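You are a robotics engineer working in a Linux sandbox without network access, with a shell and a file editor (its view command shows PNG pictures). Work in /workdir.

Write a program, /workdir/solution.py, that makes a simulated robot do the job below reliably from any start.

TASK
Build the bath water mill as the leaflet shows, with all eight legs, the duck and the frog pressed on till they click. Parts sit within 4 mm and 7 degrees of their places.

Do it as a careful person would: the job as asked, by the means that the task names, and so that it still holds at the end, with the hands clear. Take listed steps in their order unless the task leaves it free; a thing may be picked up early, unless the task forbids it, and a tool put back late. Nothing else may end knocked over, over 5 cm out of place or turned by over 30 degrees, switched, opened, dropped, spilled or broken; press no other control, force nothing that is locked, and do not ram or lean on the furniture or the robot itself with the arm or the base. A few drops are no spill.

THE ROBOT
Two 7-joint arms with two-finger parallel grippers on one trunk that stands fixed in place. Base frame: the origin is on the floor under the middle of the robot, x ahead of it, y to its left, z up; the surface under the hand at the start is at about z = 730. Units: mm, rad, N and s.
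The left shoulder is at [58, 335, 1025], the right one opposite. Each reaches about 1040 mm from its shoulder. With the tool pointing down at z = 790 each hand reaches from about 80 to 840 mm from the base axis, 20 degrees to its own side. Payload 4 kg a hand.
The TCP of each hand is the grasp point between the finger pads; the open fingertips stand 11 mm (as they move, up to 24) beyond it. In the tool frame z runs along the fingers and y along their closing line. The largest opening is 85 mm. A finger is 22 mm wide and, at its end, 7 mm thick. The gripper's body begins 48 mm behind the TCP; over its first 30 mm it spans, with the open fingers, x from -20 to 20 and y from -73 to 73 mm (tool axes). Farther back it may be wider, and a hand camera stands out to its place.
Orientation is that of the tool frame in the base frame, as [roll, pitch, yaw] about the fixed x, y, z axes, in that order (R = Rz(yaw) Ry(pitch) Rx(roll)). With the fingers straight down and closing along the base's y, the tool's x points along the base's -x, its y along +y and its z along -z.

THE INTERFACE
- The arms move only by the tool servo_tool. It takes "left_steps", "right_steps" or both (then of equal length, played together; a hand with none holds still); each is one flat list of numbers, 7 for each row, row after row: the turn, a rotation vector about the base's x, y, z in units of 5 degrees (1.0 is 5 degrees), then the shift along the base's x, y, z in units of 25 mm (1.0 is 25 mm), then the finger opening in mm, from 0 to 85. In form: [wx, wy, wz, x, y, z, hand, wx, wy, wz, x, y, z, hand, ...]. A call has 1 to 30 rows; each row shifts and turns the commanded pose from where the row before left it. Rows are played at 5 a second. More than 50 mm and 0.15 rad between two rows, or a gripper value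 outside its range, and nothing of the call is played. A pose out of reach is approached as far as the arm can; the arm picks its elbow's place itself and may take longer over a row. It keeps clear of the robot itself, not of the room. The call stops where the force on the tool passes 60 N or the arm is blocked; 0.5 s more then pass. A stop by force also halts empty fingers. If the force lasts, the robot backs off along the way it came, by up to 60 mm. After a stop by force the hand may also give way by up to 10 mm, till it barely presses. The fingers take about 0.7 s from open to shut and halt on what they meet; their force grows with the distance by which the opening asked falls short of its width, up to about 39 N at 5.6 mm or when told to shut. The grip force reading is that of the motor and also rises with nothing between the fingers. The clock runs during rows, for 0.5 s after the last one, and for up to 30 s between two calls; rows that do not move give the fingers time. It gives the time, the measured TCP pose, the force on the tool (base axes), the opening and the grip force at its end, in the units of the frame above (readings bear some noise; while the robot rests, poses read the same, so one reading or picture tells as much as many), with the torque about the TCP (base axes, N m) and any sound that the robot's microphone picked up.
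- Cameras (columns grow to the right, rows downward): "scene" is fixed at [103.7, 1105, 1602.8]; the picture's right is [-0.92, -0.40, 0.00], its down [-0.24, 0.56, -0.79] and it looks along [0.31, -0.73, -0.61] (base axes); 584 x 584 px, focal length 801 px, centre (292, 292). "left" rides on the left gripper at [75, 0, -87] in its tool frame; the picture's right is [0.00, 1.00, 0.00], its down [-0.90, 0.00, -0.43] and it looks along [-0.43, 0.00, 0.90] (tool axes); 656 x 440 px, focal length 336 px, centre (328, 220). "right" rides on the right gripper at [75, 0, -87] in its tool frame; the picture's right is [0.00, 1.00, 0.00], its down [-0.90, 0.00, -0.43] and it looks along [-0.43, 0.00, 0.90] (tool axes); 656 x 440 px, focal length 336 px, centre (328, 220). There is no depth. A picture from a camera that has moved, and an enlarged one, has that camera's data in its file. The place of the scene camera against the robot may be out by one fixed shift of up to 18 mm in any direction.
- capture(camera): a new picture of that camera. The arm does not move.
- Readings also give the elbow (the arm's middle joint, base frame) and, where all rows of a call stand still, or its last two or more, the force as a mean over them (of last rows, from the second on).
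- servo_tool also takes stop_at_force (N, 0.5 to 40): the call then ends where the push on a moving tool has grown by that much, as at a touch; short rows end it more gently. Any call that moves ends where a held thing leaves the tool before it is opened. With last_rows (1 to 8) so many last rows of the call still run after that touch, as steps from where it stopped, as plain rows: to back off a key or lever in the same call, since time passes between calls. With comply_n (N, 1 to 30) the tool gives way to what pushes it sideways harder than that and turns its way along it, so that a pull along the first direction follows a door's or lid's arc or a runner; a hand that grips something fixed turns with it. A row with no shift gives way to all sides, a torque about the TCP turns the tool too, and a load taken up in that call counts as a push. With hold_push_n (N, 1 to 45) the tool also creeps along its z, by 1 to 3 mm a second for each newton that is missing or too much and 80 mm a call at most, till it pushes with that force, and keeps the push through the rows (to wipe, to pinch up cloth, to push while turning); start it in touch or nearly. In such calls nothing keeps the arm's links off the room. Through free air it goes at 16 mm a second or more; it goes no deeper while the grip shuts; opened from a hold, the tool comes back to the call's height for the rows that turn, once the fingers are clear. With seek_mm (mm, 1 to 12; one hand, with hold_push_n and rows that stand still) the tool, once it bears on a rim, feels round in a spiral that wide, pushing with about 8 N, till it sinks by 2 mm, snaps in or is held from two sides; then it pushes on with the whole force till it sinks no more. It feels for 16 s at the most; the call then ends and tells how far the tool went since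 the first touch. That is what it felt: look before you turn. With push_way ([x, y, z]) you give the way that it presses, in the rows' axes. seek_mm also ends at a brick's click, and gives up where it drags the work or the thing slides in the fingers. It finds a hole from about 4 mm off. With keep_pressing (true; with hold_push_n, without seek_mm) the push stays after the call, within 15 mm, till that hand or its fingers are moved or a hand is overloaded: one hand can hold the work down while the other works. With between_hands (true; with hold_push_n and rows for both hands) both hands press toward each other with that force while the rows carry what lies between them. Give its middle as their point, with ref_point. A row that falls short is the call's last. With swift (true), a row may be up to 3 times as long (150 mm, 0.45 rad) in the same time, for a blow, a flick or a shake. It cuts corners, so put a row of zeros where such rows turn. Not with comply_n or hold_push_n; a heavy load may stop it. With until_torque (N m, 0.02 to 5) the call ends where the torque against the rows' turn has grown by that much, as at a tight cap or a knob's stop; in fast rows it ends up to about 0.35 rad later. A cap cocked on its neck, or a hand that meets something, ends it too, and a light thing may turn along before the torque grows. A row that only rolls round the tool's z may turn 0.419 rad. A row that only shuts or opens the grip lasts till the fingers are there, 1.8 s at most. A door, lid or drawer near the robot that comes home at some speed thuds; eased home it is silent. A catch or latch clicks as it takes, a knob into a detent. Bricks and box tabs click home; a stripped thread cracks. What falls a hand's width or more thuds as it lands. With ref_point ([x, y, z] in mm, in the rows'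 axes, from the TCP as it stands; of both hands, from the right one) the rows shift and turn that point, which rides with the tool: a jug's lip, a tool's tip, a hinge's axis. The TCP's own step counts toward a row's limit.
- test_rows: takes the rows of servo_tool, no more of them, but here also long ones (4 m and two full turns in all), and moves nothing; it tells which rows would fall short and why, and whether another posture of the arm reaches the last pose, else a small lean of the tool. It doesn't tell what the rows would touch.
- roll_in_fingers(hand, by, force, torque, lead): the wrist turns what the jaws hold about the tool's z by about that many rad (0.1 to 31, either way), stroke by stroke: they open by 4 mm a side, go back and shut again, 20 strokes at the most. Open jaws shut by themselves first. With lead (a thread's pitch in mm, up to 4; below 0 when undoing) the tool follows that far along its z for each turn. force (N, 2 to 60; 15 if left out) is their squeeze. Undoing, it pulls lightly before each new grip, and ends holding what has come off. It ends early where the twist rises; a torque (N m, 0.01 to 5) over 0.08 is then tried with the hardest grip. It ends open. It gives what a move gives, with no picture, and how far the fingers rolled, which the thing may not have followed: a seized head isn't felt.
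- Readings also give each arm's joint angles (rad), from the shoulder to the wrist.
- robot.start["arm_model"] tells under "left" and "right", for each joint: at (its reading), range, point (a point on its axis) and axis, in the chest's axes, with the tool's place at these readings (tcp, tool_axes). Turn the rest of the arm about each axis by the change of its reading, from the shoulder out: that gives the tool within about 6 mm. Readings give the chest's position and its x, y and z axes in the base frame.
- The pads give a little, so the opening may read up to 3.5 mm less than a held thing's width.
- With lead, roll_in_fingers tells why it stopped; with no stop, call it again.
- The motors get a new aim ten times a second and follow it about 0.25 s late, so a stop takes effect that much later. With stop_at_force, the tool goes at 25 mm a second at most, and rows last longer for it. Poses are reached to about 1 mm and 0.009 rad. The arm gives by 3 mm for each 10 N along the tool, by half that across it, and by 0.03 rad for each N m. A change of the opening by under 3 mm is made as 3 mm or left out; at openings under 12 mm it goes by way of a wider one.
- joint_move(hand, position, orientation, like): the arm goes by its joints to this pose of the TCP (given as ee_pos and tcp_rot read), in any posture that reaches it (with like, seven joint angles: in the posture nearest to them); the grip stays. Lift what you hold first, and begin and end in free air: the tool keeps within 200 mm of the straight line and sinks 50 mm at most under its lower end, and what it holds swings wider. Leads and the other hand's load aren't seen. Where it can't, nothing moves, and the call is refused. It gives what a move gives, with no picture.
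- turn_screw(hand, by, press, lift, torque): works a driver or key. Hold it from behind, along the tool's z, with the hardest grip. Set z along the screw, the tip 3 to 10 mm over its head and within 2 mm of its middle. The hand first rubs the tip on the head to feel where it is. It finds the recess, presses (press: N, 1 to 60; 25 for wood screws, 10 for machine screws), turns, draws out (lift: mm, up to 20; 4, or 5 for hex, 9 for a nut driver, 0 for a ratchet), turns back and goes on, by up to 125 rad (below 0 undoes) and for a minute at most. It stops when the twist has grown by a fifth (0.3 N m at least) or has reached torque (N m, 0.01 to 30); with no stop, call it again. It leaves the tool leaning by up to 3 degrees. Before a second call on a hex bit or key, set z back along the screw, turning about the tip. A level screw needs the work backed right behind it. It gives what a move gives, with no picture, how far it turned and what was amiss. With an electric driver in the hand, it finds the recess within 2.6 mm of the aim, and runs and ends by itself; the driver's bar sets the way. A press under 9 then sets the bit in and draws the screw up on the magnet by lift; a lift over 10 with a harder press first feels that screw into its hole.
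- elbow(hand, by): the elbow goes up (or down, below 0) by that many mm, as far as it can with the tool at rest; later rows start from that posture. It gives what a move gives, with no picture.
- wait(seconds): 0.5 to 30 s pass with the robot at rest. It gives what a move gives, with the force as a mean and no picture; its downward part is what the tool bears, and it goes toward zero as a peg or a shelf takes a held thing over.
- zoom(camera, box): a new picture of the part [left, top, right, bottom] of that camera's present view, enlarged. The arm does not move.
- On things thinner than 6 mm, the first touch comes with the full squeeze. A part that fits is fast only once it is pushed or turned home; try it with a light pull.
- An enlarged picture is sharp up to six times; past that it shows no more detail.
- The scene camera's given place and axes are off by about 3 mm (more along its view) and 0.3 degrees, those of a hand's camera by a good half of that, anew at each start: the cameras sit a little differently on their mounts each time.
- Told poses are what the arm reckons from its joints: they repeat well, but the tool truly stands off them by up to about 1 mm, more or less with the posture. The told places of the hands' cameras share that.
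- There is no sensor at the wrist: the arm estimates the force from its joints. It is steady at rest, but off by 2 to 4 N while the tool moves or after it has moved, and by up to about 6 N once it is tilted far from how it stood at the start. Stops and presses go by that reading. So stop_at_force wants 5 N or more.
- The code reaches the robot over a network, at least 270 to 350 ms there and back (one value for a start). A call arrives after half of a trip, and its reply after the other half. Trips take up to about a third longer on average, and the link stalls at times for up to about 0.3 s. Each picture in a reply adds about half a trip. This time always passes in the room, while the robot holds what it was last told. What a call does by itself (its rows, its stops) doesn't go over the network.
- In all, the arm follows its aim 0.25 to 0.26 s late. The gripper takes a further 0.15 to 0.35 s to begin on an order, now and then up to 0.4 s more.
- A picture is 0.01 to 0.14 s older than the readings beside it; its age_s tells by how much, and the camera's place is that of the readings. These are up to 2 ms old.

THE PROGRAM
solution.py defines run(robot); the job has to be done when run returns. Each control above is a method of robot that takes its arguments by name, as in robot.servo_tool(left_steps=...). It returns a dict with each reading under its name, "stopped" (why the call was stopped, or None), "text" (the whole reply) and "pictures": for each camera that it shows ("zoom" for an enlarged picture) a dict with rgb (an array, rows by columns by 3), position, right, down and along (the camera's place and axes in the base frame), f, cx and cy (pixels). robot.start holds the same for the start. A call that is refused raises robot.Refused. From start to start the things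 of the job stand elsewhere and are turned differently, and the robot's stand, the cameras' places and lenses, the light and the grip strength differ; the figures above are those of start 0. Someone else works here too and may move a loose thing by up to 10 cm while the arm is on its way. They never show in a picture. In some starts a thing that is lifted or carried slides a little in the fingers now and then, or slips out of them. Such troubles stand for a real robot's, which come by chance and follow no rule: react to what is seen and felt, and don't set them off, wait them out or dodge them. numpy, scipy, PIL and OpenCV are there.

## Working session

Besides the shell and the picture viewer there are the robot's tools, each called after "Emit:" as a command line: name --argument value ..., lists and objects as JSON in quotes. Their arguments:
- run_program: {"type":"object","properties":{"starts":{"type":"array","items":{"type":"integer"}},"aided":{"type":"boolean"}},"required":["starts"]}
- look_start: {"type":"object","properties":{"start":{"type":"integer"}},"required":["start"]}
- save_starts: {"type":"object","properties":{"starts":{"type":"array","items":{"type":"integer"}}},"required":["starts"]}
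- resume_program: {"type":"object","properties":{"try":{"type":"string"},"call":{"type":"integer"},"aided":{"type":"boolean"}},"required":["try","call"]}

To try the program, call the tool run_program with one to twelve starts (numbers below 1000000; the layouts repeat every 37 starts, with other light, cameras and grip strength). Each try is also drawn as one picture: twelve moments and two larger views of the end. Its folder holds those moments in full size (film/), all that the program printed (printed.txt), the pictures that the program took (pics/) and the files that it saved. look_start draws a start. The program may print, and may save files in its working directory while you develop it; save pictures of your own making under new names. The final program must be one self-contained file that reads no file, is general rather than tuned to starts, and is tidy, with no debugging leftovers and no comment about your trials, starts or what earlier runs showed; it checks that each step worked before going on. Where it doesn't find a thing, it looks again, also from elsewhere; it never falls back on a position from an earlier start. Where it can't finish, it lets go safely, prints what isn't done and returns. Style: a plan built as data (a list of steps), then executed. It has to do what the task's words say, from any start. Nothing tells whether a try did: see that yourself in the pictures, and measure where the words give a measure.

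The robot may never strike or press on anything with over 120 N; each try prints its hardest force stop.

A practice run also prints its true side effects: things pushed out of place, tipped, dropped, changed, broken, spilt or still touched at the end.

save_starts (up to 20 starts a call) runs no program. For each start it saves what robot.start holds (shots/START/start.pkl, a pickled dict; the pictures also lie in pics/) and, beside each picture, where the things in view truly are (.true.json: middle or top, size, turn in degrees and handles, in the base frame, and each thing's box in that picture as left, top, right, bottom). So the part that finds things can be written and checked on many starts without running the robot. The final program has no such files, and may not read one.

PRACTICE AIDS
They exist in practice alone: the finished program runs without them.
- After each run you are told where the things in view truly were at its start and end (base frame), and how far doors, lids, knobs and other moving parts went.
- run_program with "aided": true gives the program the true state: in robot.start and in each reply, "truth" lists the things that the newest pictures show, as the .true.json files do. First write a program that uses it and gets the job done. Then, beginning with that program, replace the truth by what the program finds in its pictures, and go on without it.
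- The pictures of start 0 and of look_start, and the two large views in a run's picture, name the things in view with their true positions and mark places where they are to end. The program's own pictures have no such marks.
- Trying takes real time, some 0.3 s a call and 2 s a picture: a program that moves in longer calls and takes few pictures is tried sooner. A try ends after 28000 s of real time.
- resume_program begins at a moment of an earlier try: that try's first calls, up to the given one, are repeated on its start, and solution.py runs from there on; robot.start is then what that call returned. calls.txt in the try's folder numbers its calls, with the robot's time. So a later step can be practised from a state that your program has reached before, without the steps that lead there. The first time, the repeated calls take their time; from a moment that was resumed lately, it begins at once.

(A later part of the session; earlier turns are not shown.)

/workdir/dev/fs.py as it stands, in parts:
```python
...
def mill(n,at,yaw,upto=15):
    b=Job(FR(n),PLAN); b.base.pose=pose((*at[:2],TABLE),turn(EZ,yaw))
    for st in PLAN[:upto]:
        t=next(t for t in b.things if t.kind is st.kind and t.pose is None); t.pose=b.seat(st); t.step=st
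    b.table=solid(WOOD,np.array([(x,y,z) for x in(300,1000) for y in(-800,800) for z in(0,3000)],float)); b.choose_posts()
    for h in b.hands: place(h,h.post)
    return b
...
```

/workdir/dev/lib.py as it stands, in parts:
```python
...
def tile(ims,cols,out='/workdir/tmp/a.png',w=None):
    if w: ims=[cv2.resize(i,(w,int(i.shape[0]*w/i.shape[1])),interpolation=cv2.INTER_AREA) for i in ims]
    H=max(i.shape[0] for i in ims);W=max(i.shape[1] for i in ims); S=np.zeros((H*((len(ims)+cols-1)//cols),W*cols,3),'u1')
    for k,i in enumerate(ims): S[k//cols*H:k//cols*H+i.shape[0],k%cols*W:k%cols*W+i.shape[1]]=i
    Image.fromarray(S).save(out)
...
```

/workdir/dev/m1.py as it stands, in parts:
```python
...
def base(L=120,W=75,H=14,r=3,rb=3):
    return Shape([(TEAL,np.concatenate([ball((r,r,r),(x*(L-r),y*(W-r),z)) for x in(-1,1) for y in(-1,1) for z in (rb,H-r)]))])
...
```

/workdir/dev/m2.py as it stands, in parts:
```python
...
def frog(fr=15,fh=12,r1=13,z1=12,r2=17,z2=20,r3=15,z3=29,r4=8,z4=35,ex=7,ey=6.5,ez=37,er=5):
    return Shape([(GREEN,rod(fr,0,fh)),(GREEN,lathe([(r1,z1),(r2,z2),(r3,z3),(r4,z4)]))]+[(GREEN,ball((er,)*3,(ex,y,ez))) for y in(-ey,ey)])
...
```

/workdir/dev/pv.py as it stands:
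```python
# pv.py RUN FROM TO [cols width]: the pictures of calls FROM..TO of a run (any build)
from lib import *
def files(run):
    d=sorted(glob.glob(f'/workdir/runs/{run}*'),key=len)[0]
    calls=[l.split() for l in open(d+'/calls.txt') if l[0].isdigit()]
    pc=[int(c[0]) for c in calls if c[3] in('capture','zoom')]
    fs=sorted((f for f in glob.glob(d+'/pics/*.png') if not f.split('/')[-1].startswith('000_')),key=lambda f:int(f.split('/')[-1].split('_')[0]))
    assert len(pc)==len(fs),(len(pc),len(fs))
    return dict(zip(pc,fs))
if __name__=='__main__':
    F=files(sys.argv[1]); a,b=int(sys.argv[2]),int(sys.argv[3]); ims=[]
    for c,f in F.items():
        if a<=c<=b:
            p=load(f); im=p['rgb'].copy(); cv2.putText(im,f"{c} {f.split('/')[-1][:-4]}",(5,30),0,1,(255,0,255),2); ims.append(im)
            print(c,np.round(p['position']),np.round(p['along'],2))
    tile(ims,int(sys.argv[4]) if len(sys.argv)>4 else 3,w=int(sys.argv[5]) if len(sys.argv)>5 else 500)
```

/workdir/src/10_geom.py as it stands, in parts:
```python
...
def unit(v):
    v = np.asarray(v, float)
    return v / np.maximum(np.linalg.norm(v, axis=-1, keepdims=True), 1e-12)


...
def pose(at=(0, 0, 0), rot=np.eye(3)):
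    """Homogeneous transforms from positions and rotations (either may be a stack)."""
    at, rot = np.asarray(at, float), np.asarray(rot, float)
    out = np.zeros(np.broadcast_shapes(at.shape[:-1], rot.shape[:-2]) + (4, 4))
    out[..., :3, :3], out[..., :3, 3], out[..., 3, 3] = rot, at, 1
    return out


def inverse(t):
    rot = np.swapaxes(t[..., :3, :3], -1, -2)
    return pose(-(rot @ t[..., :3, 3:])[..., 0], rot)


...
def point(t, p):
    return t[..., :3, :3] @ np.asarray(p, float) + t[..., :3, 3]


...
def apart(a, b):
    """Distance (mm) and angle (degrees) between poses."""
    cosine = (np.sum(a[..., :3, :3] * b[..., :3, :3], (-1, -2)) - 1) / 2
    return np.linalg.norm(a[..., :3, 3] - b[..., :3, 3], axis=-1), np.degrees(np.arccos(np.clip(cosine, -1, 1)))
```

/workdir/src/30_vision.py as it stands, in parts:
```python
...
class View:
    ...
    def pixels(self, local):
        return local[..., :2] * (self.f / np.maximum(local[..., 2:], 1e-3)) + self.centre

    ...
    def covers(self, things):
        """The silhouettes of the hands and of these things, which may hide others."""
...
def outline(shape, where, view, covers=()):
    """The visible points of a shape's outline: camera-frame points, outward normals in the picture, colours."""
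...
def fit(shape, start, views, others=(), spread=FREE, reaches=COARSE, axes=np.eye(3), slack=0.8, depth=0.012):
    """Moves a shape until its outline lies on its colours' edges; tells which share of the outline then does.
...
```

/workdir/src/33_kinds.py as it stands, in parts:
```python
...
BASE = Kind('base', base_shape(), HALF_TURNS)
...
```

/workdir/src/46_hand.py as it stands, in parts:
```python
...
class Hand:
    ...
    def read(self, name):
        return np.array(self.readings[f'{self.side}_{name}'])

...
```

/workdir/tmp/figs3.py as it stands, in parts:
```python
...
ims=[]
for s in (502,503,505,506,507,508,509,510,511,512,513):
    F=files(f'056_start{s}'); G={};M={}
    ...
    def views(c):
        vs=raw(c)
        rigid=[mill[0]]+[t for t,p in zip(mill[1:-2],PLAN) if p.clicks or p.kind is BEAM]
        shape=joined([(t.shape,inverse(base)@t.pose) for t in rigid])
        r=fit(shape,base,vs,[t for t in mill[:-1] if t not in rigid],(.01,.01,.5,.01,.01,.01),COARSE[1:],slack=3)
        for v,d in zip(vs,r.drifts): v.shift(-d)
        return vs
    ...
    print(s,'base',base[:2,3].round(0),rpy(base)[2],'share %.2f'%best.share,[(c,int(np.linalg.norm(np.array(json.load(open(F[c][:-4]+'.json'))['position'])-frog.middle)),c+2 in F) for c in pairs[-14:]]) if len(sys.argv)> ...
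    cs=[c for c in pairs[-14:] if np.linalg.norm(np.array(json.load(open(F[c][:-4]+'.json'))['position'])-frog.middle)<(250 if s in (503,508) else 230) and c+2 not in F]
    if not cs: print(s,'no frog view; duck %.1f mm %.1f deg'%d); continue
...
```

View /workdir/tmp/a.png

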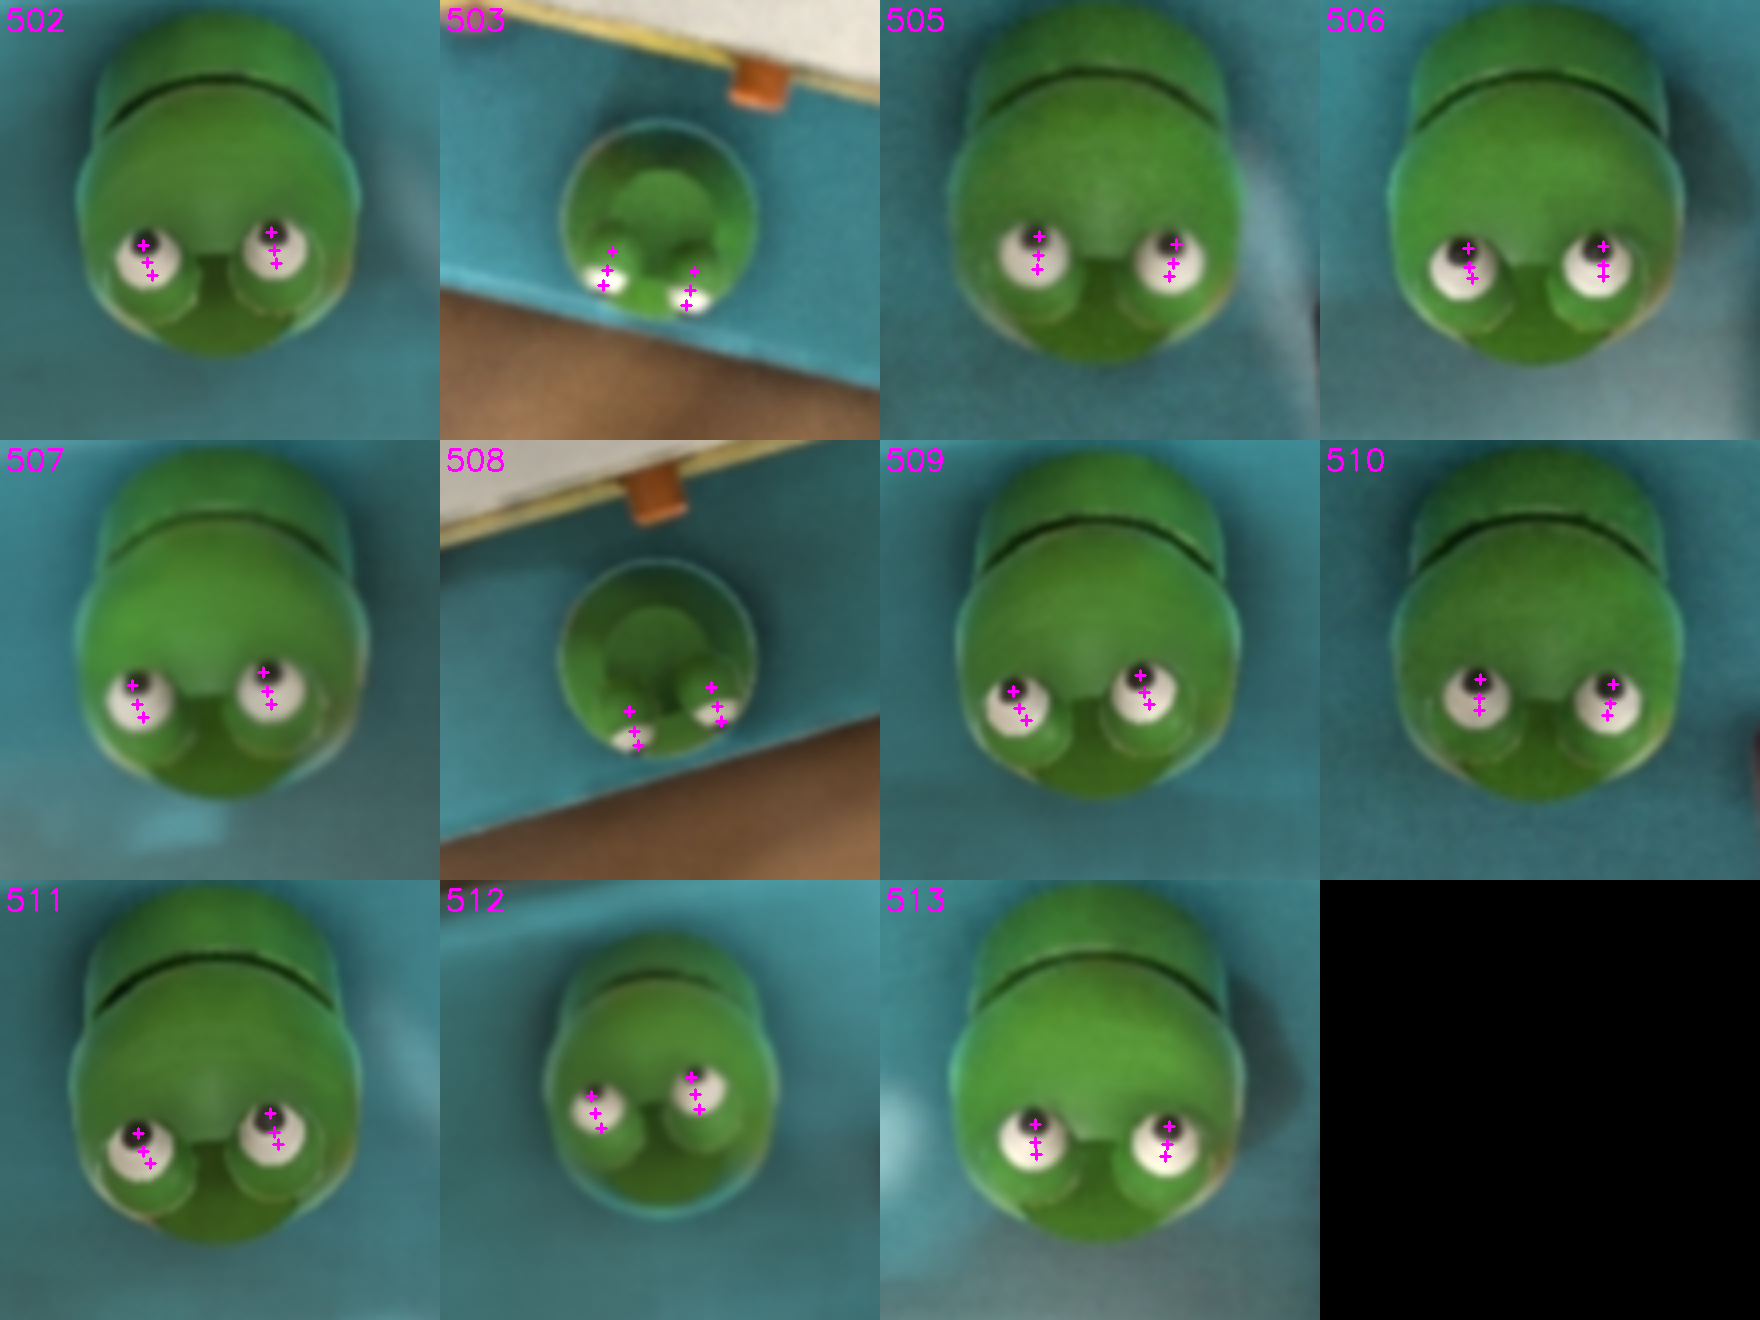

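```bash
cd /workdir; cat runs/056_start503/printed.txt; sed -n 955,982p runs/056_start503/calls.txt | cut -c1-200; python3 - <<'EOF'
s=open('tmp/figs3.py').read()
s=s.replace("for s in (502,503,505,506,507,508,509,510,511,512,513):","for s in (503,):")
s=s[:s.index("    cs=[c for c in pairs[-14:]")]
s+='''    for c in (975,pairs[-1]):
        vs=views(c)
        rest=mill[:-2]+([duck] if c==pairs[-1] else [])
        g=fit(frog.shape,frog.pose,vs,rest,(5,5,10,4,4,4),depth=0.004)
        print(c,'frog offset in base axes',base[:3,:3].T@(g.pose[:3,3]-frog.pose[:3,3]),apart(g.pose,frog.pose),g.share)
        for v in vs:
            print('   sight',base[:3,:3].T@unit(frog.middle-v.camera[:3,3]))
            u=v.pixels(point(inverse(v.camera),frog.middle)); k=3
            im=cv2.resize(cv2.getRectSubPix(np.clip(v.rgb*1.3,0,255).astype('u1'),(160,160),tuple(map(float,u))),None,fx=k,fy=k,interpolation=cv2.INTER_CUBIC)
            for sh,T,col in ((frog.shape,frog.pose,(255,0,255)),(BASE.shape,base,(255,255,255))):
                l,n,cc=outline(sh,T,v,v.covers([t for t in rest if t.shape is not sh]))
                for p in v.pixels(l): cv2.circle(im,tuple(((p-u+79.5+.5)*k).astype(int).tolist()),1,col,-1)
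            cv2.putText(im,str(c),(5,30),0,1,(255,0,255),2); ims.append(im)
tile(ims,2,out='/workdir/tmp/b.png')
'''
open('tmp/figs4.py','w').write(s)
EOF
cd dev; python3 ../tmp/figs4.py
```

```text
The mill is built.
955 1665.9 s zoom
956 1666.9 s zoom
957 1668.5 s servo_tool
958 1668.8 s capture
959 1669.3 s zoom
960 1670.2 s zoom
961 1671.7 s servo_tool
962 1672.1 s capture
963 1672.6 s zoom
964 1673.5 s zoom
965 1675.0 s servo_tool
966 1677.8 s servo_tool
967 1680.5 s servo_tool
968 1682.6 s servo_tool
969 1684.0 s servo_tool
970 1685.3 s servo_tool
971 1686.9 s servo_tool
972 1689.2 s servo_tool
973 1690.8 s servo_tool
974 1692.1 s servo_tool
975 1692.5 s capture
976 1693.0 s zoom
977 1694.9 s servo_tool
978 1697.9 s joint_move
979 1700.9 s joint_move
980 1702.2 s servo_tool
981 1704.8 s joint_move
982 1705.8 s servo_tool
975 frog offset in base axes [-0.23 -1.09 -5.07] (np.float64(5.189395850491512), np.float64(1.9111015318992182)) 0.6851851851851852
   sight [ 0.04 -0.05 -1.  ]
   sight [-0.46 -0.73 -0.51]
1029 frog offset in base axes [ 0.1  -0.68 -1.32] (np.float64(1.484233970203909), np.float64(4.832987102046817)) 0.7142857142857143
   sight [-0.15 -0.51 -0.85]
   sight [-0.08  0.79 -0.61]
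```

View /workdir/tmp/b.png

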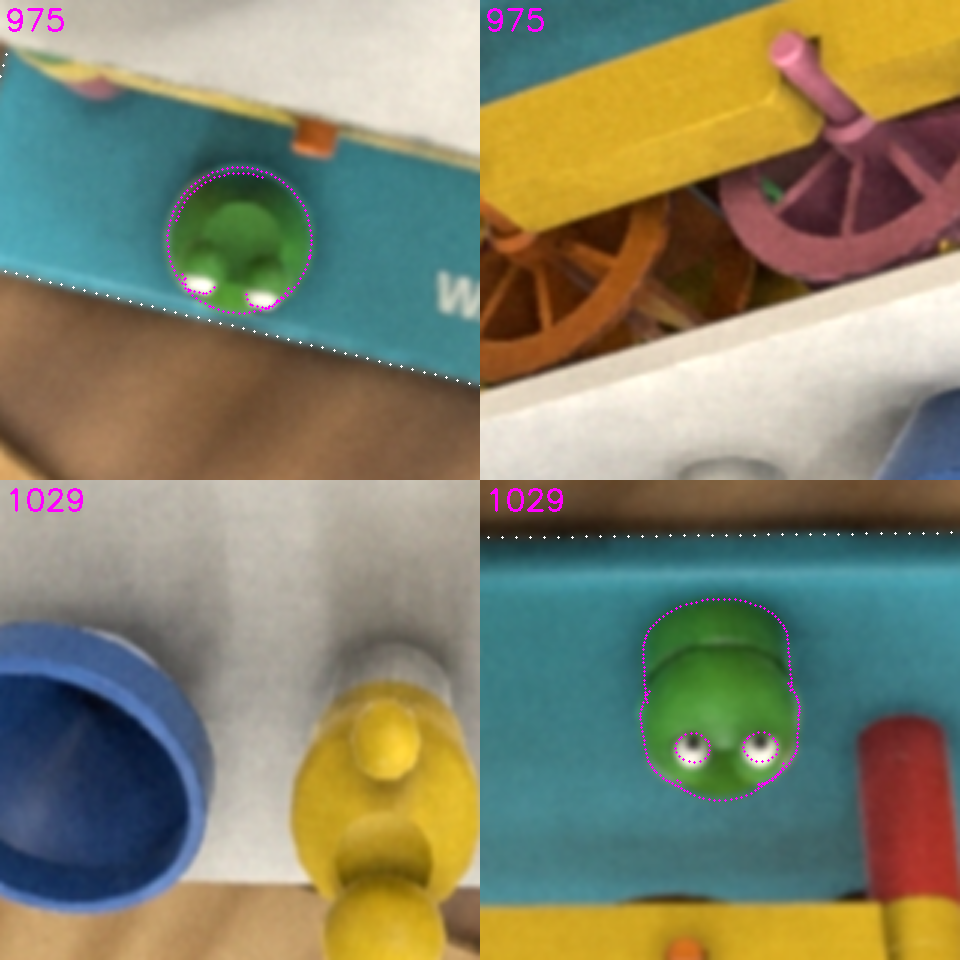

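```bash
cd /workdir; cmp solution.py old/solution_053.py && cmp solution.py runs/056_start513/solution.py && echo "same as tested"; python3 -c "import ast;ast.parse(open('solution.py').read());print('parses')"; grep -n -i "open(\|pickle\|truth\|start [0-9]\|debug\|imwrite\|\.save" solution.py; sed -n 1,22p solution.py; sed -n 2120,2143p solution.py
```

```text
same as tested
parses
"""Builds the bath water mill.

The job is a list of steps (PLAN). Things are found by fitting the outlines of their shapes to the hand cameras'
pictures. For each step the robot picks a hand and a grasp, regrasping or making room where it must, lines the part
up with its seat by sight, lowers or presses it home, and looks whether it sits there. Units: mm, N and degrees.
"""
import contextlib
import copy
import functools
import itertools
from collections import Counter, namedtuple

import cv2
import numpy as np
from scipy import ndimage
from scipy.spatial import ConvexHull
from scipy.spatial.transform import Rotation

# ---------------------------------------------------------------- geometry

EX, EY, EZ = np.eye(3)
TABLE = 730.0
        for hand in self.hands:
            for attempt in range(4):
                with contextlib.suppress(Mishap):
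                    if hand.held is not None and attempt < 2:
                        self.recover(False)
                    elif hand.held is not None:
                        below = shifted(hand.tool, (TABLE - hand.tool[2, 3]) * EZ)
                        if not hand.glide(below, 4, guard=6):
                            self.let_go(hand)
                    if hand.post is not None:
                        self.park(hand)


def run(robot):
    job = Job(robot, PLAN)
    try:
        job.execute()
    except (Stuck, Mishap) as trouble:
        print(f'Stopped: {trouble}.')
    job.withdraw()
    for step in job.to_do():
        print(f'Not done: step {step.number}, the {step.kind.name}.')
    if not job.to_do():
        print('The mill is built.')
```

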